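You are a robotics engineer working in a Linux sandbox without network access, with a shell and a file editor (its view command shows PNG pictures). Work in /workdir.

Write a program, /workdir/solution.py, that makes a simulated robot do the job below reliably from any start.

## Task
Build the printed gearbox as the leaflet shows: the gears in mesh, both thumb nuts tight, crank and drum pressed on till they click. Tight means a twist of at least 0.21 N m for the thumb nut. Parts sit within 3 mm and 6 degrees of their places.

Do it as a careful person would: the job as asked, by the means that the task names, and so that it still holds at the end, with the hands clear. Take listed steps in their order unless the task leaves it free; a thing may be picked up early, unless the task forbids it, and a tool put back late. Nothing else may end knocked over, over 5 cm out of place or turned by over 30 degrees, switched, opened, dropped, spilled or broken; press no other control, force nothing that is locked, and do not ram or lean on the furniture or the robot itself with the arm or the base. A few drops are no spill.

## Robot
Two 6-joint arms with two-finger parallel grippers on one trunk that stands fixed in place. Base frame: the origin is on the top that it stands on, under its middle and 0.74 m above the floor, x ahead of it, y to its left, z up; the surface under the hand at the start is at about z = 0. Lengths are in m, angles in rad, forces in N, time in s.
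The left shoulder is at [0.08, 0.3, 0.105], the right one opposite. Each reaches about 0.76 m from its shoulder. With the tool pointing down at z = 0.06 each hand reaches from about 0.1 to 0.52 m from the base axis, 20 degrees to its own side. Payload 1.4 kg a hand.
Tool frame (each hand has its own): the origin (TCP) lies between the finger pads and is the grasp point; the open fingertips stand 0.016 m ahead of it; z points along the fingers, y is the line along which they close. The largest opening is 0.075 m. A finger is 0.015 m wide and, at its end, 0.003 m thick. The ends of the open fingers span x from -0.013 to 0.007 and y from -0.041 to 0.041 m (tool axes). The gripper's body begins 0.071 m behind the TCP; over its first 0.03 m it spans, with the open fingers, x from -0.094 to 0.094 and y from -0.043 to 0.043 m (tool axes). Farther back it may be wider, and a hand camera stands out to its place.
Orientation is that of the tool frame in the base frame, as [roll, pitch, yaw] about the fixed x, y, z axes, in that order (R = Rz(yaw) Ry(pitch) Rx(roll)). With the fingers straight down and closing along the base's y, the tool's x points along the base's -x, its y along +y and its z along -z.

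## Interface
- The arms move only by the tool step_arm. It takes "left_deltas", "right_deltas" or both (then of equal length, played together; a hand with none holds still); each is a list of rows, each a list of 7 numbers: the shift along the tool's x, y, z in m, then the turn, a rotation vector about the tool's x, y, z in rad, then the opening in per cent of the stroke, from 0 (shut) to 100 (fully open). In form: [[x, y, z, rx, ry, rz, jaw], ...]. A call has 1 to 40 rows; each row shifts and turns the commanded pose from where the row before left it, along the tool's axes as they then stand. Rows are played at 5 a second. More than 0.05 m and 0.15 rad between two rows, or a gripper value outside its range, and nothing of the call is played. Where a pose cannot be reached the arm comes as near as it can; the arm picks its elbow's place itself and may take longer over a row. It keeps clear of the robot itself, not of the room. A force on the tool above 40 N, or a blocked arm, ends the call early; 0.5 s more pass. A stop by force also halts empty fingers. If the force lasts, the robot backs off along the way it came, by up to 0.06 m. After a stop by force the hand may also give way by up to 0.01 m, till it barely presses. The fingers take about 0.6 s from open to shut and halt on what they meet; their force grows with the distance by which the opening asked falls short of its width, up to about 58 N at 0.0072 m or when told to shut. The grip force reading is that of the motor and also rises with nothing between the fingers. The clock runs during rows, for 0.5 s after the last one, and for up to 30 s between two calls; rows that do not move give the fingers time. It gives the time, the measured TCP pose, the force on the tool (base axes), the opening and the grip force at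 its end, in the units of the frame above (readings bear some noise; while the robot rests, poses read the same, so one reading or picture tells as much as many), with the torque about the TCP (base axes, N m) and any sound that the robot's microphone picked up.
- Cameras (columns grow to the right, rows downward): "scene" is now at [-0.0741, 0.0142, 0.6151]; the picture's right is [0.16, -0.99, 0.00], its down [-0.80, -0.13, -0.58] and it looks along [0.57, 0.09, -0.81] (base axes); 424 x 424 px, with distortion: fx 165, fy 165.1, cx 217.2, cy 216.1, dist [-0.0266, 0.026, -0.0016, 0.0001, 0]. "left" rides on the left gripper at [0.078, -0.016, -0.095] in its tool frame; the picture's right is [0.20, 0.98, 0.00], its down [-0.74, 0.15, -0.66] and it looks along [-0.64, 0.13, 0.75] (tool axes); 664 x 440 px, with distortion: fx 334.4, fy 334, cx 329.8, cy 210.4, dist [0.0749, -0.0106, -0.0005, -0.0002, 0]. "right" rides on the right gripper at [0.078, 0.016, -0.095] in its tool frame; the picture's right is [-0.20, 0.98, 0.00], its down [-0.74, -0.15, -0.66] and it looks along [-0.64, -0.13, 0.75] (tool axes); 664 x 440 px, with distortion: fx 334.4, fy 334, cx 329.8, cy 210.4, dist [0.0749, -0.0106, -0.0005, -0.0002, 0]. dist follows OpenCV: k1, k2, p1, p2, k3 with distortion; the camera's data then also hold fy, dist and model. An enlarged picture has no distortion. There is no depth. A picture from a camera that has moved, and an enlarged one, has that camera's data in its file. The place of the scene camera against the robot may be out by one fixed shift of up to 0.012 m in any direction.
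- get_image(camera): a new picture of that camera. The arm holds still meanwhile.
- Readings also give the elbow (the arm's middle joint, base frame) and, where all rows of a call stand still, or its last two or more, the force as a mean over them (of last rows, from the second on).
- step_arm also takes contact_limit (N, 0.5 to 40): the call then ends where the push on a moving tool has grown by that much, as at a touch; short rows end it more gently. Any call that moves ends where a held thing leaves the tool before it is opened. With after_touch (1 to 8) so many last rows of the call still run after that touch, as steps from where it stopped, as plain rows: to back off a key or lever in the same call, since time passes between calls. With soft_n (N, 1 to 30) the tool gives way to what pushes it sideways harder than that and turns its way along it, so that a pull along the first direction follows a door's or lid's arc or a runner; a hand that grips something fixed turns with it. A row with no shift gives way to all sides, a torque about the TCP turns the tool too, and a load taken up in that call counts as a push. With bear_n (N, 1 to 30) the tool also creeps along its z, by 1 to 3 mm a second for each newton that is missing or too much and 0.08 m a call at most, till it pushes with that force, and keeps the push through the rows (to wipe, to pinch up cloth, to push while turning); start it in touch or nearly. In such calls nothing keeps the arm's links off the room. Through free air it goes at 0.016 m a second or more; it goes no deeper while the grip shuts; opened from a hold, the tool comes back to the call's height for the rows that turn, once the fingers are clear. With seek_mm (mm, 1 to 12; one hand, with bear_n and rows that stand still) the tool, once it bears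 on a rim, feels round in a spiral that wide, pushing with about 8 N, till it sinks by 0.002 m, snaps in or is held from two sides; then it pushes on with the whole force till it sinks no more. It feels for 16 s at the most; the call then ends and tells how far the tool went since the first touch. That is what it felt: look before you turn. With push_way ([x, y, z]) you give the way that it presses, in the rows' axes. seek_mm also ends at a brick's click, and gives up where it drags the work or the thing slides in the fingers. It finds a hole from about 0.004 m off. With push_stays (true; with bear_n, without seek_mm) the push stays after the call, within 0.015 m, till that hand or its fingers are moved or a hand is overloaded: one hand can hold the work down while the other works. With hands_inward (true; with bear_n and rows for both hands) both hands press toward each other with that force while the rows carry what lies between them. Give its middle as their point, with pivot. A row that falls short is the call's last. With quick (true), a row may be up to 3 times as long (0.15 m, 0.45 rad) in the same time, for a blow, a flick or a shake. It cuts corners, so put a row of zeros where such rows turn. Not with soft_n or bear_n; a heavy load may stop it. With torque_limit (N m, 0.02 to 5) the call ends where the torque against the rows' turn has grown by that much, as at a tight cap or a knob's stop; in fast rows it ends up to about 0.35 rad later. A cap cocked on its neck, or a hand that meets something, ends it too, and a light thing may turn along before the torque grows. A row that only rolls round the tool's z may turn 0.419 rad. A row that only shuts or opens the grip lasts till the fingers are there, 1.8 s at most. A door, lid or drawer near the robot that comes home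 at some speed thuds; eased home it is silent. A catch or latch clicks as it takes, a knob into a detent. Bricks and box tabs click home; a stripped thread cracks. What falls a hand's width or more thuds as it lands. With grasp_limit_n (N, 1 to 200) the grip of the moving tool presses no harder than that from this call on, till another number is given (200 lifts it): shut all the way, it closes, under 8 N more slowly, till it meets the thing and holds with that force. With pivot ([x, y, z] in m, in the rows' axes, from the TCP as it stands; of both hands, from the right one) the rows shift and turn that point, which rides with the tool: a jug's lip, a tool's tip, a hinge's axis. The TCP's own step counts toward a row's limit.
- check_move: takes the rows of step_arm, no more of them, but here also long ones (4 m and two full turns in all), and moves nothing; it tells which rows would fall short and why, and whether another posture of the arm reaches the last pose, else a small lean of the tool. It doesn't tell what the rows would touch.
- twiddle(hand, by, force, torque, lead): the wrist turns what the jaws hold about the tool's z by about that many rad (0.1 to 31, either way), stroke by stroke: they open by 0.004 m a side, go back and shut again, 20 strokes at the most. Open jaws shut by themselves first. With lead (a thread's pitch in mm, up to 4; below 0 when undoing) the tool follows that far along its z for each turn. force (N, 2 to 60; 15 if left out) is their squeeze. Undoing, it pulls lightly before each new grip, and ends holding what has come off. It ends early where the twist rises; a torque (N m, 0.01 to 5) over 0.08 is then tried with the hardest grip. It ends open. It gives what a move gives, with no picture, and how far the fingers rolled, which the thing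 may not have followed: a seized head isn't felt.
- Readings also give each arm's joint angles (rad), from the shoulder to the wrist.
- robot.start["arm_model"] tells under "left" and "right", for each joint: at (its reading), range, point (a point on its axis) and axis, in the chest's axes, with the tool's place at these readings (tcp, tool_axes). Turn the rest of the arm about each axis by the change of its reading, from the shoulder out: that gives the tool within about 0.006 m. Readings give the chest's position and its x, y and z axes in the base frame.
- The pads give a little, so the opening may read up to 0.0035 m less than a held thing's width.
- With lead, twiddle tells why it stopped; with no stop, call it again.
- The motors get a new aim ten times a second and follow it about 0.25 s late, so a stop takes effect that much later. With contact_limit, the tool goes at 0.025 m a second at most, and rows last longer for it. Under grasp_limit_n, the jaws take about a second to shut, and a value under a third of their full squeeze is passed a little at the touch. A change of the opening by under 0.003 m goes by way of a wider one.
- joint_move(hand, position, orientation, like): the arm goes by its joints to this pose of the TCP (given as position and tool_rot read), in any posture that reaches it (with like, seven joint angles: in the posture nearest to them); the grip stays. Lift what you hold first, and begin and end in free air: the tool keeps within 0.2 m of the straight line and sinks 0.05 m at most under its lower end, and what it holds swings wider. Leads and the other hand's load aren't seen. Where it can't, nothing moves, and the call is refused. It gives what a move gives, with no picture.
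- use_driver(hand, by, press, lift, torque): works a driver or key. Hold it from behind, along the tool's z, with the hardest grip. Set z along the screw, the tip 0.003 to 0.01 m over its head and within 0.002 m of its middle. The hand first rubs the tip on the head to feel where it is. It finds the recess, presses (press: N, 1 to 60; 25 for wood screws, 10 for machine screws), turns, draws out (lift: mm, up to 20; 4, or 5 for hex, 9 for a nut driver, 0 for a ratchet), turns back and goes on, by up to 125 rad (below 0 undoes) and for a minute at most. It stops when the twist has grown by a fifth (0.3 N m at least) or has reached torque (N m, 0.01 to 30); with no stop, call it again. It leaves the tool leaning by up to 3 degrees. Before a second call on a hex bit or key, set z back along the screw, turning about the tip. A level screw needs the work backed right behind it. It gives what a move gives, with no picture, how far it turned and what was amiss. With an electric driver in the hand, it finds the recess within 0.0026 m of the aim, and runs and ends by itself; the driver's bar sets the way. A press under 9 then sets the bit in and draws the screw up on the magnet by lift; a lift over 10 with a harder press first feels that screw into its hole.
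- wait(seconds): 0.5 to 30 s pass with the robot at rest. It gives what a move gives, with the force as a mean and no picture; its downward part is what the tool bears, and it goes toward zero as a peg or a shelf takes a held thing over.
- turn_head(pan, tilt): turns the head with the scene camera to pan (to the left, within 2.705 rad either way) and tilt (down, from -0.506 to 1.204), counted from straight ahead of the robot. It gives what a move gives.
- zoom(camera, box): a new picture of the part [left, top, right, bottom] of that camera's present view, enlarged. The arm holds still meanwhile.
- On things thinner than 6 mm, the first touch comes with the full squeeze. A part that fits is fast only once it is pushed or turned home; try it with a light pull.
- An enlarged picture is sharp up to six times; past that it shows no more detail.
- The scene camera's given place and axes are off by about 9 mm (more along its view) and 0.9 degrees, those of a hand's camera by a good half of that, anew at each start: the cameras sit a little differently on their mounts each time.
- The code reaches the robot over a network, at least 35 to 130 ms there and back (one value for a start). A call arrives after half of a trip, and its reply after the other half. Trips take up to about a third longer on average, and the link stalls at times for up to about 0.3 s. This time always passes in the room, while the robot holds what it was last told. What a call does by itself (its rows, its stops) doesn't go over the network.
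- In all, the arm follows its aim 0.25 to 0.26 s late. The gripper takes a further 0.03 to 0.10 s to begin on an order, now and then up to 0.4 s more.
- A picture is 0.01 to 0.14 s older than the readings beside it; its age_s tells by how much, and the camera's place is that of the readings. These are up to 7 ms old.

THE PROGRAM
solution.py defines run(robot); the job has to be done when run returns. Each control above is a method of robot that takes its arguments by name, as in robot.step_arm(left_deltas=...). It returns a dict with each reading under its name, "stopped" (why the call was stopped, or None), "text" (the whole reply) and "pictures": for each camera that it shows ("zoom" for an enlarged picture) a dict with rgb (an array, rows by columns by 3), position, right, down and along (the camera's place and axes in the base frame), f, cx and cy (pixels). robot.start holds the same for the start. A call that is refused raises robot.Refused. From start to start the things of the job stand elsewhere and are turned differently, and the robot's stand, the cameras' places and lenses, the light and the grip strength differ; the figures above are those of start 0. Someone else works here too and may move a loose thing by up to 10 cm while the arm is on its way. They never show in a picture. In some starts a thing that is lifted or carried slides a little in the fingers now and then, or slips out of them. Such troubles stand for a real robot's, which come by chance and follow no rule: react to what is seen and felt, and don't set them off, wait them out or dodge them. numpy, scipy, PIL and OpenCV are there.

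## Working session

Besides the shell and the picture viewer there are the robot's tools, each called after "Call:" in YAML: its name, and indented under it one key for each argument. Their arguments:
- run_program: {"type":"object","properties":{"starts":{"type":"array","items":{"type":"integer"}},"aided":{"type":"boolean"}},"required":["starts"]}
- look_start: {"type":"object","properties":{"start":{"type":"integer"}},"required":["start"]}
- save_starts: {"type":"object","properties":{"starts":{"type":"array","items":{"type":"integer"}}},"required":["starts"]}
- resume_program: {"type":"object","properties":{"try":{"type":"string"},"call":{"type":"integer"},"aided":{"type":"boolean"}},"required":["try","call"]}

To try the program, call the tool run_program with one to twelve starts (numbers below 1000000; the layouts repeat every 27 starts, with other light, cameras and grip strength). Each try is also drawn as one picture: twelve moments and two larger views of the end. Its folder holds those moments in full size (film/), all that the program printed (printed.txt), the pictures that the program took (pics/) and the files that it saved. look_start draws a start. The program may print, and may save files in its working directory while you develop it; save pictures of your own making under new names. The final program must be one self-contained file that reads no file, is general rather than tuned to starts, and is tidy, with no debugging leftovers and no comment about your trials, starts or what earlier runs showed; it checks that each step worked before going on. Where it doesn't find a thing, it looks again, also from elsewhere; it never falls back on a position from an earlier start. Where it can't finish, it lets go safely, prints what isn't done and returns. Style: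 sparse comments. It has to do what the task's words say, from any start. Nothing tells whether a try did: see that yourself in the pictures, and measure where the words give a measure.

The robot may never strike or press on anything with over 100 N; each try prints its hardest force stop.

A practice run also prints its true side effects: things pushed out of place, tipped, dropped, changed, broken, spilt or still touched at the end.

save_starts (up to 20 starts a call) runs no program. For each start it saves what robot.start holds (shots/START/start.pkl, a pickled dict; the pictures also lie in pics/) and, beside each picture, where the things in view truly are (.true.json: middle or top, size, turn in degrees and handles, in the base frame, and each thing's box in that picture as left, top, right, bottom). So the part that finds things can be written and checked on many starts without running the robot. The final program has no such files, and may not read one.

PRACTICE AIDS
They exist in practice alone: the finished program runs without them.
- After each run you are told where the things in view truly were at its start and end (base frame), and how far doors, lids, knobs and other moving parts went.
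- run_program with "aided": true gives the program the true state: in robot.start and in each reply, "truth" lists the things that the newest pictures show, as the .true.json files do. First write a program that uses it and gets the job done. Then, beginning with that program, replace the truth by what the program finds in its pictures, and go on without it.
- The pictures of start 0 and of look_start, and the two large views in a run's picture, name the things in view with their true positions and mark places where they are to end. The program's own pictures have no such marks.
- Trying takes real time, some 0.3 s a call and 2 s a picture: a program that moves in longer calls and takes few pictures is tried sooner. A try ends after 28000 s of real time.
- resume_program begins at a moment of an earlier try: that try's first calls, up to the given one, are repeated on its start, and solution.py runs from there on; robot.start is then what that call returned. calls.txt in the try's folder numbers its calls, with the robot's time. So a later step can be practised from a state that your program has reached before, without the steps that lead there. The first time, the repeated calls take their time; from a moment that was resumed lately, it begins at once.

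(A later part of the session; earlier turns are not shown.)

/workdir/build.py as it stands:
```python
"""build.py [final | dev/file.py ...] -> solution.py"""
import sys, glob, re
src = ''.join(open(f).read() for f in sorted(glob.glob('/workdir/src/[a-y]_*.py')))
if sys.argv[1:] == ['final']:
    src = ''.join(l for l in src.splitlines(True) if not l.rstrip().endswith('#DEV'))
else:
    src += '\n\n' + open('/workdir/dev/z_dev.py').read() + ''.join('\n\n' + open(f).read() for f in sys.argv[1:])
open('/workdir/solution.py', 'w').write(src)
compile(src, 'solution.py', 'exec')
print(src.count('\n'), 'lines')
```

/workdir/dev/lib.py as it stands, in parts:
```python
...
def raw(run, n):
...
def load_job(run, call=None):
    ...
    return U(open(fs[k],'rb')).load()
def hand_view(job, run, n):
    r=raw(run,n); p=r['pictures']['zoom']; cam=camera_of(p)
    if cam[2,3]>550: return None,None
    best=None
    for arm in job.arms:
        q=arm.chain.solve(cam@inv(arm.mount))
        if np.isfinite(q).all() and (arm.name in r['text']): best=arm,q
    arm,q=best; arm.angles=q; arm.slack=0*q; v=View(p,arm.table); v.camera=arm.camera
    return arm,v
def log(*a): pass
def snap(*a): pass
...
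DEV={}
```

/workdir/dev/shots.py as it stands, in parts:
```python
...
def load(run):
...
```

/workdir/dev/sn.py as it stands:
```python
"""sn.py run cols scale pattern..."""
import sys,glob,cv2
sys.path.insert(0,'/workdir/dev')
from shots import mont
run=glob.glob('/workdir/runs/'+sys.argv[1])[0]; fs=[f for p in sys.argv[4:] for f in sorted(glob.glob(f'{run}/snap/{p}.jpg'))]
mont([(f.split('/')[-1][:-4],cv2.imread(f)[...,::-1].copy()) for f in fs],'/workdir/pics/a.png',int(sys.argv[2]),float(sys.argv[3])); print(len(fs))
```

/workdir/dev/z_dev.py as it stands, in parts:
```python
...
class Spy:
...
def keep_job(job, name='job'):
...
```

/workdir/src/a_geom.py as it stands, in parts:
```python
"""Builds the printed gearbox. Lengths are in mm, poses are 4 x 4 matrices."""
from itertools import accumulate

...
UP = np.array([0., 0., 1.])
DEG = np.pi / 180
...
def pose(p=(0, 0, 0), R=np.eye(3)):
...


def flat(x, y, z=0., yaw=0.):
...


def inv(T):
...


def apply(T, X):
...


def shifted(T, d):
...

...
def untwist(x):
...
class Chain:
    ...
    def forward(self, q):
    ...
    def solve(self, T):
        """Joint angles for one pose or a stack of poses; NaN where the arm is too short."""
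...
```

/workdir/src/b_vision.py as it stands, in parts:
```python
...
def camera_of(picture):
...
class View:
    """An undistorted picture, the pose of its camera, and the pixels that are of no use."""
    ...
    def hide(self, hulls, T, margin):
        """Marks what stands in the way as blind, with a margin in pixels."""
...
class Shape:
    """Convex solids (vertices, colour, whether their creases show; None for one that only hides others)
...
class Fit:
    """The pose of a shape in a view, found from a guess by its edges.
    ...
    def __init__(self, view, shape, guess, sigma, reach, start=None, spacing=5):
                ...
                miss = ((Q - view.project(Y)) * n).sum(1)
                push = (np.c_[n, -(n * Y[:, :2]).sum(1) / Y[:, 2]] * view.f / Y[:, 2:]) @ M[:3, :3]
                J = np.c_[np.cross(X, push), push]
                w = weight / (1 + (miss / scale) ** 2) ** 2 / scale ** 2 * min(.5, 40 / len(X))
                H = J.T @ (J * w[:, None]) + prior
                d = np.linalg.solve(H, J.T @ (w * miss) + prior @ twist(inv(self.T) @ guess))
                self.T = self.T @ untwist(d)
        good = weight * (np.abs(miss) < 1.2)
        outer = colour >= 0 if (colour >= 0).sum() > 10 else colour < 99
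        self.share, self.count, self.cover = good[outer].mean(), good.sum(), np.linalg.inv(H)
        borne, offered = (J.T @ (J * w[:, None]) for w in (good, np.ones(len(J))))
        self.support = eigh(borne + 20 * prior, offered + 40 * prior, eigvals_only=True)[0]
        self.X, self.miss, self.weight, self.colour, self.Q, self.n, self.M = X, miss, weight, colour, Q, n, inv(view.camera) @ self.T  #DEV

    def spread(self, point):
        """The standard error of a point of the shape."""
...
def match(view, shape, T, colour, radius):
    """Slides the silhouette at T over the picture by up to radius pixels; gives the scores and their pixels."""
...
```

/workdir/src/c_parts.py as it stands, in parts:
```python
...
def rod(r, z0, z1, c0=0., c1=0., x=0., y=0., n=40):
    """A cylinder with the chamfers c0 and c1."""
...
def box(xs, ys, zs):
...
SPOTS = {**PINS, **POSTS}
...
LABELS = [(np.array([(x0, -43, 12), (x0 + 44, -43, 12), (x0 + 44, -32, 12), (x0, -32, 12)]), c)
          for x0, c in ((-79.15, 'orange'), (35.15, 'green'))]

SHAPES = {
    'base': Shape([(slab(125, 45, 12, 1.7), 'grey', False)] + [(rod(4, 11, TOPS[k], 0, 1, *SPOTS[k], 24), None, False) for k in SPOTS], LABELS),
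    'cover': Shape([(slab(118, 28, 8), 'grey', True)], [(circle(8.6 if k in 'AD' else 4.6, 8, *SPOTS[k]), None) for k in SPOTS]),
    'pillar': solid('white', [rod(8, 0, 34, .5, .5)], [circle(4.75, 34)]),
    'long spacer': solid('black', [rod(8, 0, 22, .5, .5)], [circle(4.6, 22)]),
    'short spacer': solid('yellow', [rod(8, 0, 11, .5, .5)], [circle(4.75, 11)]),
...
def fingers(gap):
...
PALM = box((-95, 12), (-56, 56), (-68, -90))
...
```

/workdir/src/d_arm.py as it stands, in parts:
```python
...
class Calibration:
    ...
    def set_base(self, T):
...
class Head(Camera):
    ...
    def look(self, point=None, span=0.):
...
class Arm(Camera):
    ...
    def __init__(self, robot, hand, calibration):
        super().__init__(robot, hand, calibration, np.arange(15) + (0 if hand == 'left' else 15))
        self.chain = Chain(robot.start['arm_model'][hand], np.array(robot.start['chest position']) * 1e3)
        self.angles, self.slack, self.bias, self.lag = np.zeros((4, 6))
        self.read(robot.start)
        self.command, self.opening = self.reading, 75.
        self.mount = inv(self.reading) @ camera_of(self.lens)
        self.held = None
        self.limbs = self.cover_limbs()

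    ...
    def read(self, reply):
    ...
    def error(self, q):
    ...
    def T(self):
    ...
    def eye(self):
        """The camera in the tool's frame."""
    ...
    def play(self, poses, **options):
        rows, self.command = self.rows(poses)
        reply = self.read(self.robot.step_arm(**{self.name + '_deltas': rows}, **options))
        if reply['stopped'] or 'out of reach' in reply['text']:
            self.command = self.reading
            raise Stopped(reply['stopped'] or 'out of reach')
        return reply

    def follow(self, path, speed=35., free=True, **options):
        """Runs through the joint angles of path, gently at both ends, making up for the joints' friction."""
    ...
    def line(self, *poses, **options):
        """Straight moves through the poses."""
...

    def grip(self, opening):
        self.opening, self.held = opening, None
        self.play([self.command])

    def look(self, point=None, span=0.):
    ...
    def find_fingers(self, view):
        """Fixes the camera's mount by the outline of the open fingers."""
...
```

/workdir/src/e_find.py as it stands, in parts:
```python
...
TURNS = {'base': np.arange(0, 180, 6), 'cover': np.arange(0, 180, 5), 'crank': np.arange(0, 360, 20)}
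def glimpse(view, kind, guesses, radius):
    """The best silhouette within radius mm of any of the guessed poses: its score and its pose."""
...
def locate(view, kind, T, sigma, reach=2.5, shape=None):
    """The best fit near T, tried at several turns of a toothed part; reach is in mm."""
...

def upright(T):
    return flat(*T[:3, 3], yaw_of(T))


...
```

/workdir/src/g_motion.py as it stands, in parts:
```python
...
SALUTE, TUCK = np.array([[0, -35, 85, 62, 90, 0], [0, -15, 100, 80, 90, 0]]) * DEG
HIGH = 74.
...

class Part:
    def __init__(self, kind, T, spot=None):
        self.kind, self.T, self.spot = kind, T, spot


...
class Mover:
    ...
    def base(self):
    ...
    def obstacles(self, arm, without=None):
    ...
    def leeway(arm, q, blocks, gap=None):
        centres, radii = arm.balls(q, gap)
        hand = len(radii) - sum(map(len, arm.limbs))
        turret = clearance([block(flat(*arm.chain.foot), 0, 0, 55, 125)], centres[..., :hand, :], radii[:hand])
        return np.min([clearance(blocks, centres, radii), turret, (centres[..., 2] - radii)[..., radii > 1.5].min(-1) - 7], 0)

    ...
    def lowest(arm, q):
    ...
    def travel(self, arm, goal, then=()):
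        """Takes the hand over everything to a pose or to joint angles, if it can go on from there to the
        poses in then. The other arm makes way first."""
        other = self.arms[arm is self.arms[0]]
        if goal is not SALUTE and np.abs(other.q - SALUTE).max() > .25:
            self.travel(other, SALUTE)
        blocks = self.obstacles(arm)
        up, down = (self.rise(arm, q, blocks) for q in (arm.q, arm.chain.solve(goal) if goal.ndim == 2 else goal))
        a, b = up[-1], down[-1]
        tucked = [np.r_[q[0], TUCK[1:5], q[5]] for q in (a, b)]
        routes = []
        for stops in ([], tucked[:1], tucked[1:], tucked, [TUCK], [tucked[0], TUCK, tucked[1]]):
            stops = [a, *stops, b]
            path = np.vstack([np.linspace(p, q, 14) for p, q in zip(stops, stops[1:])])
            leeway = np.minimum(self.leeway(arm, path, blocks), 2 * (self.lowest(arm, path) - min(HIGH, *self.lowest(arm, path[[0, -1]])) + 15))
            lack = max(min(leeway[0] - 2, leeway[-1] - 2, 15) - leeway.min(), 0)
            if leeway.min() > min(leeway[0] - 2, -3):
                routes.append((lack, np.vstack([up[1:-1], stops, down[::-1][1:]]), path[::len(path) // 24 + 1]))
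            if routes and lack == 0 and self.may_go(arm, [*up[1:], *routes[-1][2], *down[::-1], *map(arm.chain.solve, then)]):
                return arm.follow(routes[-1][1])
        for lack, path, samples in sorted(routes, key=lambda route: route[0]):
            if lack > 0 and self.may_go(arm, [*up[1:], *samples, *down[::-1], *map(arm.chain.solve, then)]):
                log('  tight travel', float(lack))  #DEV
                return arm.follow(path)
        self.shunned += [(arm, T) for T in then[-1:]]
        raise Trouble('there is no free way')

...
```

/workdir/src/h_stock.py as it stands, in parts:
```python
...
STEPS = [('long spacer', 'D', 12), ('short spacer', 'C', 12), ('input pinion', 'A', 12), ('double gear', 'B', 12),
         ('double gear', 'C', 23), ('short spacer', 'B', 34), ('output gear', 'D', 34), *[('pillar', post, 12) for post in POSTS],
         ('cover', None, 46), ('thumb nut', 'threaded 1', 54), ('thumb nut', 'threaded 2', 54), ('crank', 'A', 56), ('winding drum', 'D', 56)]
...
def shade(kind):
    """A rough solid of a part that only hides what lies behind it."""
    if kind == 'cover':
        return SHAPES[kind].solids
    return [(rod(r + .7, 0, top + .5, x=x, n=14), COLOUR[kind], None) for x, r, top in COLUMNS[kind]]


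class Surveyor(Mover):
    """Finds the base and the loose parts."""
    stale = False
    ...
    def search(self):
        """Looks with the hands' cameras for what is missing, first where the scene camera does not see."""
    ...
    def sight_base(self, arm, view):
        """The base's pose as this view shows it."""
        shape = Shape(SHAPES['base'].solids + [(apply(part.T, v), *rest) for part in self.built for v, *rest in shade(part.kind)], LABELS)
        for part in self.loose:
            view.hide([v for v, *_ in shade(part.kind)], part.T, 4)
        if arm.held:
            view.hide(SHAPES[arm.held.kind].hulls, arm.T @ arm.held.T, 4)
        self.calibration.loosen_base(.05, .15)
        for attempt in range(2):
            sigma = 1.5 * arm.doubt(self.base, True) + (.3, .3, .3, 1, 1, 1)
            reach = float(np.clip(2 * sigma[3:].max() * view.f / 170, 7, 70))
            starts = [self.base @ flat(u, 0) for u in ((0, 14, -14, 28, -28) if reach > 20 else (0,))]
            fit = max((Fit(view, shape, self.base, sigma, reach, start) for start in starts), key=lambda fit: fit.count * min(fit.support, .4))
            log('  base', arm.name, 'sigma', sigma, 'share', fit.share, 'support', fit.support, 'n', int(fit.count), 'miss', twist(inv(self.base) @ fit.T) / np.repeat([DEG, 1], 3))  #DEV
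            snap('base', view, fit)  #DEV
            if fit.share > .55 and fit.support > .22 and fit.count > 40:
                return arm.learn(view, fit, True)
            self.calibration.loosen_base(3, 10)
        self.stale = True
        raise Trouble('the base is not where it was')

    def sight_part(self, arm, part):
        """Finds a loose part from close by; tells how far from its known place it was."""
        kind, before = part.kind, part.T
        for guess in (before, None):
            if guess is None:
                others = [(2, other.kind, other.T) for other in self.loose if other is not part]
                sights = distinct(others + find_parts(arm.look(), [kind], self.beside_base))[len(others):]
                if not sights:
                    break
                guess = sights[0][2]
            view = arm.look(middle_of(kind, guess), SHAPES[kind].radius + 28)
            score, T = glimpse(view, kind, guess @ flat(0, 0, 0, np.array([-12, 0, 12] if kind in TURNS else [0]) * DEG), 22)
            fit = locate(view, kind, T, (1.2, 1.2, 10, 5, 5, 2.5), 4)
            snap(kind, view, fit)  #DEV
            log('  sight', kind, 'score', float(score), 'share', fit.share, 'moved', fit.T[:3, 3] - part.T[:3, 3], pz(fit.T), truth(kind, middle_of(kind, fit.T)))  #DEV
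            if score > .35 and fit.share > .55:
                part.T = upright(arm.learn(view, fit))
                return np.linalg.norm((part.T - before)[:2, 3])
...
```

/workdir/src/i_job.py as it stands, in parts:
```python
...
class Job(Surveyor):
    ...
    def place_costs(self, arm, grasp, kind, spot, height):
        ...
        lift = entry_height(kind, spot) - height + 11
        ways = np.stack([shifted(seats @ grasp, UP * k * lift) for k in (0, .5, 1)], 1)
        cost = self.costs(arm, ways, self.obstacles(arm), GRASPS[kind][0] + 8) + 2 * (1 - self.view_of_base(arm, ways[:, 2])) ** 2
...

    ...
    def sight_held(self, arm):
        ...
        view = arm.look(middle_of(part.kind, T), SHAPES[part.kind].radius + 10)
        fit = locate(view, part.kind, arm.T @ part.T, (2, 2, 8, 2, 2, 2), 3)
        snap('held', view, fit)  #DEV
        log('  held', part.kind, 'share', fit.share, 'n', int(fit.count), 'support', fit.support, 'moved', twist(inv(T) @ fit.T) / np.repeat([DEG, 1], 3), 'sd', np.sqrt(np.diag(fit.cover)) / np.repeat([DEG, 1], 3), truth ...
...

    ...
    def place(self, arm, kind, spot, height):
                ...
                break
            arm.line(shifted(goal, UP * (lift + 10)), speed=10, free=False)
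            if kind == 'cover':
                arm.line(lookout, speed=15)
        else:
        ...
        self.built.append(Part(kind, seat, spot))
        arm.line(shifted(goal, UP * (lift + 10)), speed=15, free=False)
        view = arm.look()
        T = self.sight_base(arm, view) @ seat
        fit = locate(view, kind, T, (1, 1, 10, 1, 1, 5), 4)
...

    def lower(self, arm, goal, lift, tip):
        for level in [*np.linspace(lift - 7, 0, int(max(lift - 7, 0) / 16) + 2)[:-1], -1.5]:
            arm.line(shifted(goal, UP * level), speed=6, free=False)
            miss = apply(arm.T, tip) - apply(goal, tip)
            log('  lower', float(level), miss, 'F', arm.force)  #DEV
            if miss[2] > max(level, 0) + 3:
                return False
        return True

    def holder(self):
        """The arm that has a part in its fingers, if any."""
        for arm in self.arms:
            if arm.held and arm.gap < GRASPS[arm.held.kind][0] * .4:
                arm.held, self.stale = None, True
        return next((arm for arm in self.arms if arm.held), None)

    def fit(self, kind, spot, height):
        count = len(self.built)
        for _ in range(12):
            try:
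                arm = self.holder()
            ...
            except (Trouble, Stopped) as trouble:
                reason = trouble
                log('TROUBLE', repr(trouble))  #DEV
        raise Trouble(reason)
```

```bash
cd /workdir; python3 - <<'E'
p='dev/lib.py'; s=open(p).read()
a=s.index('def hand_view'); b=s.index('def log(')
s=s[:a]+'''def hand_view(job, run, n, name):
    p=raw(run,n)['pictures']['zoom']; arm=job.arms[name=='right']
    q=arm.chain.solve(camera_of(p)@inv(arm.mount)); arm.angles=q; arm.slack=0*q; v=View(p,arm.table); v.camera=arm.camera
    return arm,v
'''+s[b:]
open(p,'w').write(s)
p='src/c_parts.py'; s=open(p).read()
s=s.replace("""for x0, c in ((-79.15, 'orange'), (35.15, 'green'))]
""","""for x0, c in ((-79.15, 'orange'), (35.15, 'green'))]
BASE_LINES = LABELS + [(box((-124.8, 124.8), (-44.8, 44.8), [11.85])[[0, 2, 3, 1]], None)]
""")
s=s.replace("for k in SPOTS], LABELS),","for k in SPOTS], BASE_LINES),")
open(p,'w').write(s)
E
cat > dev/t8.py <<'E'
import sys; sys.path.insert(0,'/workdir/dev')
from lib import *
import re
def cases(run):
    held=None
    for l in open(f'/workdir/runs/{run}/log.txt'):
        m=re.match(r'\[(\d+) \S+ +(held|base|seated|gap|STEP) (\w+ ?[a-z]*)',l)
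        if not m: continue
        if m[2]=='base' and m[3].split()[0] in('left','right'): yield int(m[1]),m[3].split()[0]
rng=np.random.default_rng(0); ims=[]
for run in sys.argv[1:]:
  for n,name in sorted(set(cases(run))):
    job=load_job(run,n+4); arm,v=hand_view(job,run,n,name)
    kind=STEPS[len(job.built)-1][0] if n>33 and job.built else None
    job=load_job(run,n+12); arm,v=hand_view(job,run,n,name)
    gap=75 if n<33 else 20
    v.hide(fingers(gap)+fingers(gap+8)+[PALM],arm.T,8)
    if n>33: v.hide([rod(15,0,28)],arm.T,2)
    out=[]
    for lines in (LABELS,BASE_LINES):
        shape=Shape(SHAPES['base'].solids+[(apply(p.T,h),*rest) for p in job.built for h,*rest in shade(p.kind)],lines)
        t=time.time()
        fs=[Fit(v,shape,job.base,(.7,.7,.7,3,3,3),r,job.base@flat(u,w,z)) for u,w,z,r in ((0,0,0,8),(0,0,0,3.6),(3,0,0,5),(-3,0,0,5),(0,3,0,5),(0,-3,0,5),(0,0,2.5,5),(0,0,-2.5,5))]
        b=max(fs,key=lambda f:f.count); tip=apply(inv(job.base),arm.T[:3,3])*(1,1,0)+(0,0,55)
        d=[np.linalg.norm(apply(f.T,tip)-apply(b.T,tip)) for f in fs]
        out.append('%s n%3d sh%.2f su%.2f sp%.1f d %s cnt %s'%(np.round(apply(b.T,tip)-apply(job.base,tip),1),b.count,b.share,b.support,b.spread(tip),'%.1f/%d'%(d[0],sum(x>.7 for x in d)),int(max([f.count for f,x in zip(fs,d) if x>.7]+[0]))))
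    print(n,name[0],' | '.join(out))
print(time.time()-t)
E
python3 dev/t8.py 021_start7
```

```text
15 r [-3.   0.6 -0.6] n197 sh0.95 su0.51 sp0.6 d 0.1/4 cnt 115 | [-3.1  0.6 -0.6] n291 sh0.93 su0.52 sp0.5 d 0.0/3 cnt 192
18 r [-2.7  1.4  0.5] n309 sh0.87 su0.64 sp0.4 d 0.0/2 cnt 172 | [-2.9  1.4  0.4] n435 sh0.82 su0.66 sp0.4 d 0.2/2 cnt 352
21 r [-2.3  1.2 -0.7] n175 sh0.89 su0.46 sp0.5 d 0.0/4 cnt 65 | [-2.4  0.9 -0.5] n237 sh0.88 su0.47 sp0.5 d 0.1/4 cnt 191
26 l [-1.8  1.   0.4] n179 sh0.86 su0.49 sp0.5 d 0.0/0 cnt 0 | [-1.9  1.1  0.5] n275 sh0.87 su0.51 sp0.5 d 0.0/0 cnt 0
29 l [-3.6 -1.4 -0.2] n218 sh0.83 su0.47 sp0.4 d 0.1/5 cnt 91 | [-3.7 -1.4 -0.1] n334 sh0.80 su0.47 sp0.4 d 0.0/4 cnt 134
32 l [-0.8 -0.7 -0.2] n167 sh0.99 su0.28 sp0.5 d 0.0/1 cnt 43 | [-0.8 -0.7 -0.1] n244 sh0.99 su0.27 sp0.5 d 0.0/1 cnt 77
46 r [-2.7  0.1 -0.6] n174 sh0.57 su0.15 sp0.7 d 2.0/7 cnt 143 | [-2.9 -0.5 -0.4] n229 sh0.58 su0.10 sp0.7 d 4.0/7 cnt 229
55 r [-0.8  0.5 -0.1] n307 sh0.86 su0.56 sp0.3 d 0.0/2 cnt 167 | [-0.8  0.5 -0.1] n413 sh0.84 su0.58 sp0.3 d 0.0/2 cnt 227
63 r [-0.5  0.5  1. ] n306 sh0.87 su0.56 sp0.3 d 0.0/2 cnt 178 | [-0.5  0.5  1. ] n412 sh0.84 su0.58 sp0.3 d 0.0/2 cnt 233
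79 r [0.5 0.4 1.6] n285 sh0.92 su0.67 sp0.3 d 0.0/3 cnt 190 | [0.5 0.4 1.6] n381 sh0.93 su0.66 sp0.3 d 0.0/3 cnt 324
88 r [ 0.9 -0.7  1. ] n267 sh0.93 su0.66 sp0.3 d 0.0/3 cnt 185 | [ 1.1 -0.6  1.1] n372 sh0.91 su0.72 sp0.3 d 0.1/2 cnt 244
103 l [-0.8  0.8 -1.1] n135 sh0.97 su0.53 sp0.3 d 0.0/1 cnt 119 | [-0.8  0.8 -1. ] n212 sh0.98 su0.57 sp0.3 d 0.0/1 cnt 95
113 l [-0.5 -0.7  0.3] n112 sh0.97 su0.61 sp0.3 d 0.0/1 cnt 53 | [-0.4 -0.7  0.3] n152 sh0.98 su0.61 sp0.3 d 0.0/1 cnt 65
125 l [ 0.4 -0.2 -0.3] n 87 sh0.97 su0.53 sp0.3 d 0.1/1 cnt 17 | [ 0.6 -0.2 -0.3] n133 sh0.97 su0.54 sp0.3 d 0.0/1 cnt 27
134 l [0.6 0.6 0.8] n 87 sh0.95 su0.55 sp0.3 d 0.0/1 cnt 20 | [0.7 0.6 0.9] n130 sh0.93 su0.55 sp0.3 d 0.1/1 cnt 24
147 l [ 0.2 -0.8 -0.5] n107 sh0.89 su0.63 sp0.3 d 0.0/0 cnt 0 | [ 0.3 -0.8 -0.5] n158 sh0.89 su0.65 sp0.3 d 0.0/1 cnt 46
155 l [-0.7 -1.3  0.9] n113 sh0.97 su0.58 sp0.3 d 0.0/1 cnt 24 | [-0.7 -1.4  0.9] n165 sh0.98 su0.51 sp0.3 d 0.0/1 cnt 48
173 r [0.9 0.  1.2] n199 sh0.96 su0.64 sp0.2 d 0.0/3 cnt 168 | [ 0.9 -0.   1.2] n257 sh0.94 su0.63 sp0.2 d 0.0/3 cnt 225
182 r [0.6 0.3 1.2] n199 sh0.96 su0.63 sp0.2 d 0.0/2 cnt 167 | [0.6 0.3 1.2] n259 sh0.95 su0.62 sp0.2 d 0.0/3 cnt 223
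196 l [-0.1 -0.6 -0.6] n120 sh0.86 su0.45 sp0.3 d 0.0/3 cnt 110 | [-0.1 -0.6 -0.6] n149 sh0.86 su0.45 sp0.3 d 0.0/3 cnt 139
206 l [ 0.5 -0.3  0.5] n120 sh0.87 su0.42 sp0.3 d 0.0/2 cnt 106 | [ 0.5 -0.3  0.5] n149 sh0.86 su0.40 sp0.3 d 0.0/3 cnt 136
218 l [-0.5  1.7 -0.6] n129 sh0.89 su0.49 sp0.5 d 0.3/6 cnt 102 | [-0.9  2.3  0.1] n189 sh0.73 su0.55 sp0.6 d 0.2/5 cnt 147
224 l [-0.9  2.1 -0.5] n114 sh0.85 su0.53 sp0.5 d 2.5/7 cnt 107 | [-1.   2.2 -0.1] n180 sh0.81 su0.53 sp0.6 d 2.4/7 cnt 157
233 l [-0.9  1.5  0.2] n112 sh0.86 su0.48 sp0.6 d 2.6/7 cnt 105 | [-1.1  1.7  0.7] n181 sh0.84 su0.49 sp0.6 d 0.1/5 cnt 160
248 l [-0.9  0.9 -1.7] n177 sh0.94 su0.67 sp0.4 d 0.2/1 cnt 44 | [-1.1  1.2 -1.2] n241 sh0.81 su0.59 sp0.4 d 0.0/1 cnt 56
257 l [-0.7  2.  -1.1] n171 sh0.97 su0.67 sp0.3 d 0.1/2 cnt 140 | [-0.7  2.  -1.1] n230 sh0.93 su0.62 sp0.4 d 0.3/2 cnt 177
271 r [-0.8  0.9 -0.4] n 99 sh0.72 su0.34 sp0.5 d 0.0/1 cnt 80 | [-1.1  0.3 -0.4] n161 sh0.68 su0.47 sp0.5 d 0.0/1 cnt 125
280 r [-0.2 -0.1  0.2] n107 sh0.75 su0.37 sp0.4 d 0.1/1 cnt 96 | [-0.4 -0.7  0.2] n166 sh0.68 su0.51 sp0.5 d 0.1/2 cnt 135
292 r [-2.   4.6  0.1] n 84 sh0.86 su0.43 sp0.6 d 3.6/7 cnt 75 | [-1.3  0.2 -0.4] n130 sh0.53 su0.45 sp0.5 d 0.0/2 cnt 104
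298 r [-0.1  3.3 -0.4] n 88 sh0.88 su0.38 sp0.6 d 0.1/5 cnt 73 | [ 0.1 -1.  -0.6] n128 sh0.55 su0.43 sp0.6 d 0.0/1 cnt 112
304 r [-1.1  4.1 -0.5] n 88 sh0.88 su0.33 sp0.6 d 3.7/7 cnt 78 | [-0.7 -0.1 -0.8] n134 sh0.57 su0.46 sp0.5 d 0.1/2 cnt 116
315 r [ 0.8 -2.  -0.1] n 97 sh1.00 su0.62 sp0.3 d 0.1/2 cnt 57 | [ 0.9 -2.1 -0.1] n170 sh0.99 su0.62 sp0.4 d 0.1/2 cnt 107
324 r [-0.1 -1.8 -0.4] n110 sh0.99 su0.63 sp0.4 d 0.0/1 cnt 69 | [-0.2 -1.8 -0.4] n183 sh0.99 su0.63 sp0.4 d 0.0/1 cnt 122
0.3596935272216797
```

```bash
cd /workdir; python3 - <<'E'
p='src/e_find.py'; s=open(p).read()
s=s.replace('''def upright(T):''','''def fit_plate(view, shape, guess, sigma):
    """The fit of a long flat thing, which easily takes one of its edges for another: it is begun from many places."""
    scale = view.f / max(apply(inv(view.camera), guess[:3, 3])[2], 170)
    reach = float(np.clip(2 * max(sigma[3:]) * scale, 7, 70))
    starts = [guess @ flat(u, 0) for u in ((0, 14, -14, 28, -28) if reach > 20 else (0,))]
    fit = max((Fit(view, shape, guess, sigma, reach, start) for start in starts), key=lambda fit: fit.count)
    for step in (3.5, 7, 3.5)[:3 if reach > 20 else 1]:
        rivals = [Fit(view, shape, guess, sigma, 1.4 * step, fit.T @ pose(shift)) for shift in np.vstack([np.eye(3), -np.eye(3)]) * step]
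        fit = max([fit, *rivals], key=lambda fit: fit.count)
    return fit


def upright(T):''')
open(p,'w').write(s)
p='src/b_vision.py'; s=open(p).read()
s=s.replace('''        outer = colour >= 0 if (colour >= 0).sum() > 10 else colour < 99
''','''        outer = colour >= 0 if (colour >= 0).sum() > 10 else colour < 99
        self.all = good.mean()  #DEV
''')
open(p,'w').write(s)
E
cat > dev/t9.py <<'E'
import sys; sys.path.insert(0,'/workdir/dev')
from lib import *
import re
rng=np.random.default_rng(0)
for run in sys.argv[1:]:
    L=open(f'/workdir/runs/{run}/log.txt').read(); x,y,yaw=map(float,re.search(r'afar \((\S+) (\S+) \S+ yaw (\S+)',L).groups())
    class R: start=pickle.load(open(f'/workdir/shots/{run.split("start")[1]}/start.pkl','rb'))
    for n,name in re.findall(r'\[(\d+) \S+ +base (\w+) sigma \[ *[45]\.\d +[456]\.',L):
        job=Job(R); job.calibration.set_base(flat(x,y,0,yaw*DEG)); arm,v=hand_view(job,run,int(n),name); arm.gap=75
        v.hide(fingers(75)+[PALM],arm.T,11); arm.find_fingers(v); res=[]; t=time.time()
        for k in range(6):
            g=job.base@untwist(rng.normal(size=6)*np.repeat([1.5*DEG,7],3)*(k>0))
            res.append(fit_plate(v,SHAPES['base'],g,np.array([5.5,5.7,5.8,40,39,36])))
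        b=max(res,key=lambda f:f.count)
        print(run,n,name,' | '.join('%.1f n%d %.2f/%.2f/%.2f'%(np.linalg.norm(f.T[:3,3]-b.T[:3,3]),f.count,f.share,f.all,f.support) if np.linalg.norm(f.T[:3,3]-b.T[:3,3])>1 or f is b else 'ok' for f in res),'%.1fs'%((time.time()-t)/6))
E
python3 dev/t9.py 021_start4 021_start0 021_start7 019_start0 019_start4 017_start0 017_start4
```

```text
021_start4 15 right ok | 0.0 n289 0.83/0.73/0.50 | ok | ok | ok | ok 1.3s
021_start4 26 left ok | 0.0 n264 0.95/0.90/0.47 | ok | ok | ok | ok 1.0s
021_start0 15 right ok | 0.0 n304 0.89/0.76/0.47 | ok | ok | ok | ok 1.0s
021_start0 26 left ok | ok | ok | ok | ok | 0.0 n271 0.95/0.91/0.65 1.1s
021_start7 15 right ok | 0.0 n288 0.93/0.79/0.54 | ok | ok | ok | ok 1.3s
021_start7 26 left 0.0 n270 0.80/0.77/0.52 | ok | ok | ok | ok | ok 1.5s
019_start0 14 right ok | 0.0 n302 0.87/0.75/0.48 | ok | ok | ok | ok 1.6s
019_start0 21 left ok | ok | ok | 0.0 n277 0.97/0.93/0.73 | ok | ok 1.5s
019_start4 14 right 0.0 n295 0.86/0.74/0.48 | ok | ok | ok | ok | ok 1.7s
019_start4 21 left ok | ok | ok | 0.0 n260 0.97/0.91/0.46 | ok | ok 1.5s
017_start0 14 right ok | ok | ok | ok | 0.0 n308 0.89/0.76/0.48 | ok 1.9s
017_start0 21 left ok | 0.0 n269 0.96/0.92/0.71 | ok | ok | ok | ok 1.4s
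017_start4 14 right ok | ok | ok | 0.0 n297 0.87/0.76/0.53 | ok | ok 1.7s
017_start4 21 left ok | ok | ok | ok | ok | 0.0 n256 0.94/0.90/0.44 1.3s
```

```bash
cd /workdir; grep 'sight cover' runs/021_start7/log.txt | cut -c1-200 | head -8; python3 dev/sn.py 021_start7 2 .7 '3[2-5]?_cover'
```

```text
[329 453s]   sight cover score 0.28 share 0.04 moved [ 1.8 -7.5  0.4] (463.6 61.3 0.4 yaw 76.5 lean 0.1) truth [467. 109.   4.] err [ -3.4 -47.7   0.4] yaw -92.0 tilt 0
[347 480s]   sight cover score 0.39 share 0.97 moved [-1.3  4.4 -3.9] (471.7 153.1 -3.9 yaw 90.1 lean 0.9) truth [472. 134.   4.] err [-0.3 19.  -3.9] yaw -92.0 tilt 0
[349 482s]   sight cover score 0.43 share 0.73 moved [ -1.1 -19.7  -0.6] (471.1 133.2 -4.0 yaw 90.1 lean 0.7) truth [472. 134.   4.] err [-0.9 -0.9 -4. ] yaw -92.0 tilt 0
[351 484s]   sight cover score 0.38 share 0.04 moved [-10.2 -38.8   0.2] (461.2 94.2 -3.2 yaw 78.2 lean 0.1) truth [472. 134.   4.] err [-10.7 -39.8  -3.2] yaw -92.0 tilt 0
[369 511s]   sight cover score 0.38 share 0.70 moved [ -1.7 -19.   -4.4] (472.0 129.2 -4.4 yaw 89.9 lean 0.7) truth [472. 134.   4.] err [ 0.  -4.9 -4.4] yaw -92.0 tilt 0
[371 512s]   sight cover score 0.40 share 0.03 moved [-10.6 -39.5  -0.2] (461.7 89.5 -4.0 yaw 78.5 lean 0.1) truth [472. 134.   4.] err [-10.3 -44.5  -4. ] yaw -92.0 tilt 0
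[389 539s]   sight cover score 0.39 share 0.72 moved [ -1.6 -17.2  -2.1] (472.4 130.9 -2.1 yaw 89.8 lean 0.6) truth [472. 134.   4.] err [ 0.4 -3.2 -2.1] yaw -92.0 tilt 0
[391 541s]   sight cover score 0.41 share 0.66 moved [ -0.8 -11.1  -1.3] (471.8 119.7 -3.2 yaw 90.0 lean 0.5) truth [472. 134.   4.] err [ -0.2 -14.3  -3.2] yaw -92.0 tilt 0
4
```

View /workdir/pics/a.png

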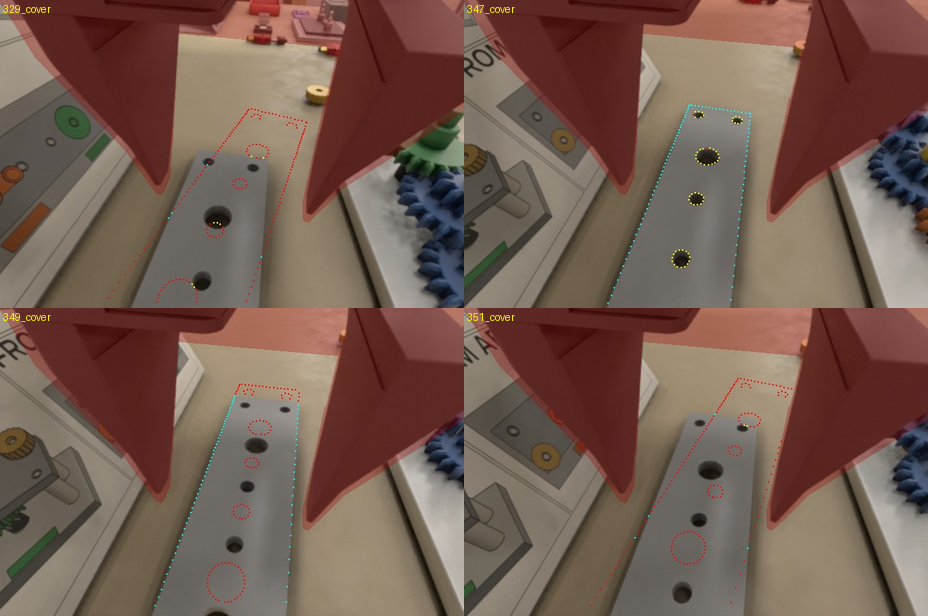

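```bash
cd /workdir; awk -F'[][ ]' '$2>=79 && $2<=150' runs/021_start0/log.txt | grep -e check -e STEP -e tight -e 'grasp miss' -e sight -e gap| cut -c1-170 | awk 'NR<8 || NR>58'; python3 dev/sn.py 021_start7 3 .66 '2[358]?_seated' '324_seated' '206_seated' '155_seated'
```

```text
[79 140s] STEP input pinion A left cost 3.38 tilt -20.00 (150.5 333.4 0.0 yaw 18.4 lean 0.0)
[80 140s]   check 20 ok
[82 148s]   check 16 left hand would fall short: row 16 (row 16: the arm would meet the robot's body; short by 0.029 m and 0.0 rad; no clear posture reaches the last pose
[83 148s]   check 16 left hand would fall short: row 16 (row 16: the arm would meet the robot's body; short by 0.025 m and 0.0 rad; no clear posture reaches the last pose
[84 148s]   check 16 left hand would fall short: row 16 (row 16: the arm would meet the robot's body; short by 0.032 m and 0.0 rad; no clear posture reaches the last pose
[85 148s]   check 23 left hand would fall short: row 23 (row 23: the arm would meet the robot's body; short by 0.027 m and 0.0 rad; no clear posture reaches the last pose
[86 148s]   check 16 left hand would fall short: row 16 (row 16: the arm would meet the robot's body; short by 0.025 m and 0.0 rad; no clear posture reaches the last pose
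[129 148s] STEP input pinion A left cost 12.18 tilt -20.00 (150.5 333.4 0.0 yaw 18.4 lean 0.0)
[130 148s]   check 16 left hand would fall short: row 16 (row 16: the arm would meet the robot's body; short by 0.022 m and 0.0 rad; no clear posture reaches the last pos
[131 148s]   check 16 left hand would fall short: row 16 (row 16: the arm would meet the robot's body; short by 0.022 m and 0.0 rad; no clear posture reaches the last pos
[132 148s]   check 16 left hand would fall short: row 16 (row 16: the arm would meet the robot's body; short by 0.022 m and 0.0 rad; no clear posture reaches the last pos
[133 148s]   check 23 left hand would fall short: row 23 (row 23: the arm would meet the robot's body; short by 0.022 m and 0.0 rad; no clear posture reaches the last pos
[134 148s]   check 16 left hand would fall short: row 16 (row 16: the arm would meet the robot's body; short by 0.021 m and 0.0 rad; no clear posture reaches the last pos
[135 148s]   check 21 left hand would fall short: row 21 (row 21: the arm would meet the robot's body; short by 0.023 m and 0.0 rad; no clear posture reaches the last pos
[135 148s] STEP input pinion A left cost 12.84 tilt -38.00 (150.5 333.4 0.0 yaw 18.4 lean 0.0)
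[136 148s]   check 21 ok
[138 172s]   sight input pinion score 0.79 share 0.94 moved [0.6 3.9 1.7] (151.1 337.3 1.7 yaw 11.7 lean 0.4) truth [148. 334.  28.] err [3.2 3.2 1.7] yaw 12.0 tilt 0
[140 174s]   sight input pinion score 0.85 share 0.90 moved [-0.1 -0.9  0.7] (151.2 336.2 1.7 yaw 11.8 lean 0.2) truth [148. 334.  28.] err [3.3 2.2 1.7] yaw 12.0 tilt 0
[142 178s]   grasp miss [-0.2 -0.1 -0.2]
[143 179s]   gap 14.40 of 16
[145 181s]   check 26 ok
6
```

View /workdir/pics/a.png

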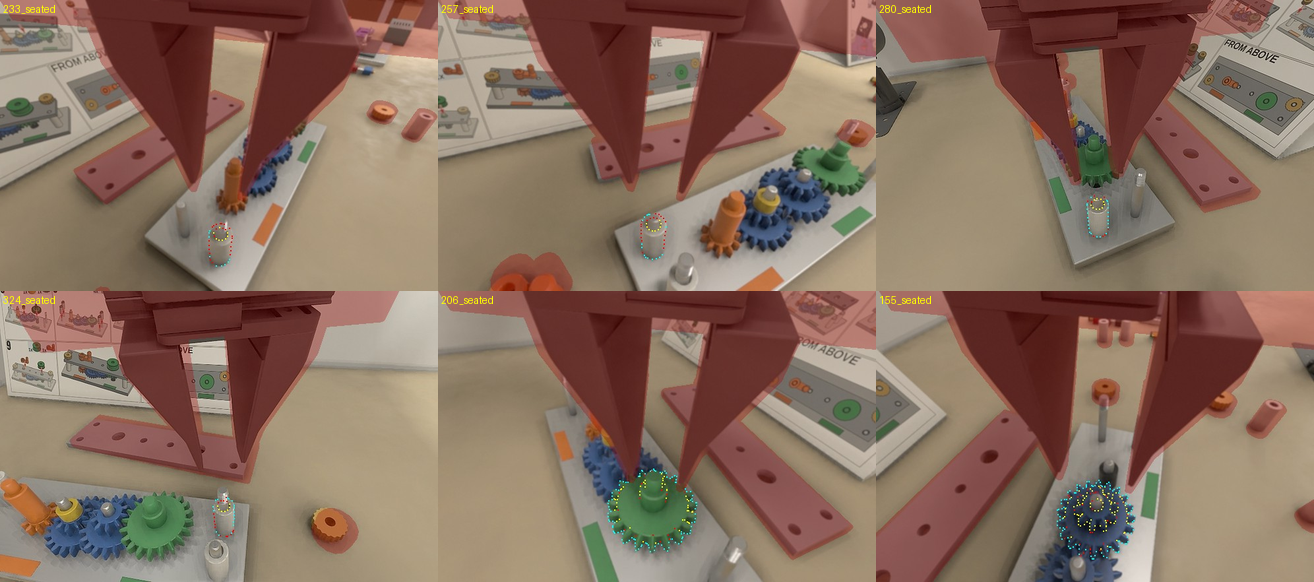

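```bash
cd /workdir; python3 - <<'E'
p='src/h_stock.py'; s=open(p).read()
a=s.index("            reach = float(np.clip(2 * sigma[3:].max()"); b=s.index("            log('  base', arm.name")
s=s[:a]+"            fit = fit_plate(view, shape, self.base, sigma)\n"+s[b:]
s=s.replace("in shade(part.kind)], LABELS)","in shade(part.kind)], BASE_LINES)")
s=s.replace("if fit.share > .55 and fit.support > .22 and fit.count > 40:","if fit.share > .45 and fit.support > .25 and fit.count > 50:")
s=s.replace('''            score, T = glimpse(view, kind, guess @ flat(0, 0, 0, np.array([-12, 0, 12] if kind in TURNS else [0]) * DEG), 22)
            fit = locate(view, kind, T, (1.2, 1.2, 10, 5, 5, 2.5), 4)
''','''            if kind == 'cover':
                fit = fit_plate(view, SHAPES[kind], guess, (1.2, 1.2, 5, 15, 15, 3))
                score = fit.support * 1.4
            else:
                score, T = glimpse(view, kind, guess @ flat(0, 0, 0, np.array([-12, 0, 12] if kind in TURNS else [0]) * DEG), 22)
                fit = locate(view, kind, T, (1.2, 1.2, 10, 5, 5, 2.5), 4)
''')
open(p,'w').write(s)

p='src/g_motion.py'; s=open(p).read()
a=s.index("        routes = []"); 
s=s[:a]+'''        routes, arrival = [], [*down[::-1][1:], *map(arm.chain.solve, then)]
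        for stops in ([], tucked[:1], tucked[1:], tucked, [TUCK], [tucked[0], TUCK, tucked[1]]):
            stops = [a, *stops, b]
            path = np.vstack([np.linspace(p, q, 14) for p, q in zip(stops, stops[1:])])
            leeway = np.minimum(self.leeway(arm, path, blocks), 2 * (self.lowest(arm, path) - min(HIGH, *self.lowest(arm, path[[0, -1]])) + 15))
            if leeway.min() > min(leeway[0] - 2, -3):
                routes.append((max(min(leeway[0] - 2, leeway[-1] - 2, 15) - leeway.min(), 0), stops, path[::len(path) // 20 + 1]))
        for lack, stops, samples in sorted(routes, key=lambda route: route[0]):
            barred = self.barred(arm, [*up[1:], *samples, b, *arrival])
            if not barred:
                log('  travel', arm.name, 'stops', len(stops), 'lack', float(lack))  #DEV
                return arm.follow(np.vstack([up[1:-1], stops, down[::-1][1:]]))
            if barred <= len(arrival) + 1:
                break
        self.shunned.append((arm, [arm.chain.forward(b), *then][-1]))
        raise NoWay('there is no free way')

    def barred(self, arm, path):
        """How many of the last joint angles of a path the robot's own body keeps the arm from."""
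        rows = arm.rows(arm.chain.forward(np.array([q - arm.error(q) for q in path[-40:]])))[0]
        try:
            text = self.robot.check_move(**{arm.name + '_deltas': rows})['text']
        except self.robot.Refused as refusal:
            log('  check refused', refusal)  #DEV
            return 0
        if 'every row' not in text: log('  check', len(rows), text[:200])  #DEV
        first = re.search(r'row (\\d+): the arm would meet', text)
        return len(rows) + 1 - int(first[1]) if first else 0
'''
s=s.replace('''class Part:''','''class NoWay(Trouble):
    """A move that was given up before it began."""


class Part:''')
s=s.replace("0, 0, 55, 125)], centres","0, 0, 58, 125)], centres")
s=s.replace("        blocks = self.obstacles(arm)\n        up, down","        arm.regain()\n        blocks = self.obstacles(arm)\n        up, down")
open(p,'w').write(s)

p='src/a_geom.py'; s=open(p).read()
s=s.replace("from itertools import accumulate","import re\nfrom itertools import accumulate")
open(p,'w').write(s)

p='src/d_arm.py'; s=open(p).read()
s=s.replace('''        self.held = None
        self.limbs''','''        self.held, self.adrift = None, False
        self.limbs''')
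s=s.replace('''            self.command = self.reading
            raise Stopped''','''            self.command, self.adrift = self.reading, True
            raise Stopped''')
s=s.replace('''    def grip(self, opening):''','''    def bear(self, force, **options):
        """Lets the tool creep straight down till it pushes with this force."""
        before, reply = self.reading, self.play([self.command] * 2, bear_n=force, push_way=list(map(float, -self.T[2, :3])), **options)
        self.command, self.adrift = shifted(self.command, self.reading[:3, 3] - before[:3, 3] + UP * (self.sink - self.force[2] / 3)), True
        return reply

    def regain(self):
        """Tells the arm its pose outright after the robot has shifted the commanded one by itself."""
        if self.adrift:
            angles = np.insert(self.angles, 2, 0.)
            self.read(self.robot.joint_move(hand=self.name, position=list(map(float, self.command[:3, 3] / 1e3)), like=list(map(float, angles)),
                                            orientation=list(map(float, Rotation.from_matrix(self.command[:3, :3]).as_euler('xyz')))))
            self.adrift = False

    def grip(self, opening):''')
s=s.replace('''        before, reply = self.reading, self.play([self.command] * 2, bear_n=force, push_way=list(map(float, -self.T[2, :3])), **options)
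        self.command, self.adrift = shifted(self.command, self.reading[:3, 3] - before[:3, 3] + UP * (self.sink - self.force[2] / 3)), True
        return reply
''','''        reply = self.play([self.command] * 2, bear_n=force, push_way=list(map(float, -self.T[2, :3])), **options)
        self.reckon()
        return reply

    def reckon(self):
        """Guesses the commanded pose from the readings."""
        self.command, self.adrift = shifted(self.chain.forward(self.angles + self.lag + self.bias), -UP * max(self.force[2], 0) / 3), True
''')
open(p,'w').write(s)

p='src/i_job.py'; s=open(p).read()
s=s.replace("UP * k * lift) for k in (0, .5, 1)], 1)","UP * up) for up in (3.5, lift / 2, lift)], 1)")
s=s.replace('''        fit = locate(view, part.kind, arm.T @ part.T, (2, 2, 8, 2, 2, 2), 3)
''','''        if part.kind == 'cover':
            fit = fit_plate(view, SHAPES['cover'], arm.T @ part.T, (2, 3, 1, 3, 1.5, 2))
        else:
            fit = locate(view, part.kind, arm.T @ part.T, (2, 2, 8, 2, 2, 2), 3)
''')
a=s.index("    def lower("); b=s.index("    def holder(")
s=s[:a]+'''    def lower(self, arm, goal, lift, tip):
        """Lets the held part down from just over its pin; feels for the hole if it lands on the rim."""
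        above = lambda: (apply(arm.T, tip) - apply(goal, tip))[2]
        for level in [lift - 4, *np.linspace(lift - 4, 0, int(lift / 18) + 2)[1:-1], -1.5]:
            if above() > level + 2:
                arm.line(shifted(goal, UP * level), speed=6, free=False)
                log('  lower', float(level), apply(arm.T, tip) - apply(goal, tip), 'F', arm.force)  #DEV
                if above() > max(level, 0) + (2 if level == lift - 4 else 3):
                    arm.bear(8, seek_mm=4)
                    log('  seek', apply(arm.T, tip) - apply(goal, tip), 'F', arm.force)  #DEV
                    break
        return above() < 2.5

'''+s[b:]
s=s.replace('''        arm.line(shifted(goal, UP * (lift + 10)), speed=15, free=False)
        view = arm.look()''','''        arm.line(shifted(goal, UP * (lift + 10)), speed=15, free=False)
        arm.regain()
        view = arm.look()''')
s=s.replace('''            arm.line(shifted(goal, UP * (lift + 10)), speed=10, free=False)
''','''            arm.line(shifted(goal, UP * (lift + 10)), speed=10, free=False)
            arm.regain()
''')
s=s.replace('''        count = len(self.built)
        for _ in range(12):
            try:''','''        count, patience = len(self.built), 40
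        while patience > 0:
            try:
                patience -= 1''')
s=s.replace('''                reason = trouble
''','''                reason, patience = trouble, patience - (0 if isinstance(trouble, NoWay) else 4)
''')
open(p,'w').write(s)
E
cat > dev/x11.py <<'E'
def run(robot):
    job = load_job(Spy(robot), '021_start7', 324)
    for a in job.arms: a.adrift = False
    try:
        job.fit(*STEPS[11]); keep_job(job)
        DEV['stop'] = 'thumb nut'
        job.fit(*STEPS[12]); job.over = DEV['place']; keep_job(job)
    except Exception:
        log(traceback.format_exc())
    log('real', time.time() - DEV['start'])
E
python3 build.py dev/x11.py
```

```text
1621 lines
```

Call:
resume_program:
  try: "021_start7"
  call: 324
  aided: true

```text
start 7: the program ran to its end; ended at 508 s after 57 calls; force stops 2, the hardest at 47 N; side effects: gb nut0 is still touched; picture: runs/024_start7/film.png
truly, at the start (base frame, m): gearbox base middle [0.334, 0.058, 0.033], turned -88.0 degrees; pillar middle [0.164, -0.028, 0.017], turned 106.0 degrees; pillar middle [0.191, -0.132, 0.017], turned 108.0 degrees; pillar middle [0.387, -0.307, 0.017], turned -79.0 degrees; pillar middle [0.422, -0.288, 0.017], turned 174.0 degrees; short spacer middle [0.446, -0.241, 0.006], turned 68.0 degrees; short spacer middle [0.505, -0.15, 0.006], turned -2.0 degrees; long spacer middle [0.443, -0.104, 0.011], turned -162.0 degrees; double gear middle [0.215, 0.123, 0.011], turned -81.0 degrees; double gear middle [0.281, 0.256, 0.011], turned 166.0 degrees; input pinion middle [0.201, 0.048, 0.028], turned 120.0 degrees; output gear middle [0.427, 0.251, 0.017], turned -172.0 degrees; gearbox cover middle [0.456, 0.061, 0.004], turned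 -94.0 degrees; thumb nut middle [0.234, -0.161, 0.007], turned 0.0 degrees; thumb nut middle [0.376, -0.135, 0.007], turned -57.0 degrees; crank middle [0.357, 0.249, 0.015], turned -119.0 degrees
truly, at the end (base frame, m): gearbox base middle [0.334, 0.058, 0.033], turned -88.0 degrees; pillar middle [0.313, 0.162, 0.029], turned 113.0 degrees; pillar middle [0.191, -0.132, 0.017], turned 108.0 degrees; pillar middle [0.387, -0.307, 0.017], turned -79.0 degrees; pillar middle [0.412, -0.248, 0.017], turned -176.0 degrees; double gear middle [0.333, 0.077, 0.023], turned -94.0 degrees; double gear middle [0.334, 0.039, 0.034], turned 94.0 degrees; input pinion middle [0.332, 0.115, 0.04], turned 104.0 degrees; output gear middle [0.336, 0.001, 0.051], turned -107.0 degrees; gearbox cover middle [0.333, 0.057, 0.049], turned -88.0 degrees; thumb nut middle [0.313, 0.163, 0.075], turned 25.0 degrees; thumb nut middle [0.376, -0.135, 0.007], turned -57.0 degrees; crank middle [0.357, 0.249, 0.015], turned -119.0 degrees; winding drum middle [0.363, 0.365, 0.009], turned 43.0 degrees; gearbox leaflet middle [0.634, 0.175, 0.133], turned -90.0 degrees; new hot end middle [0.305, -0.33, 0.007], turned -90.0 degrees
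```

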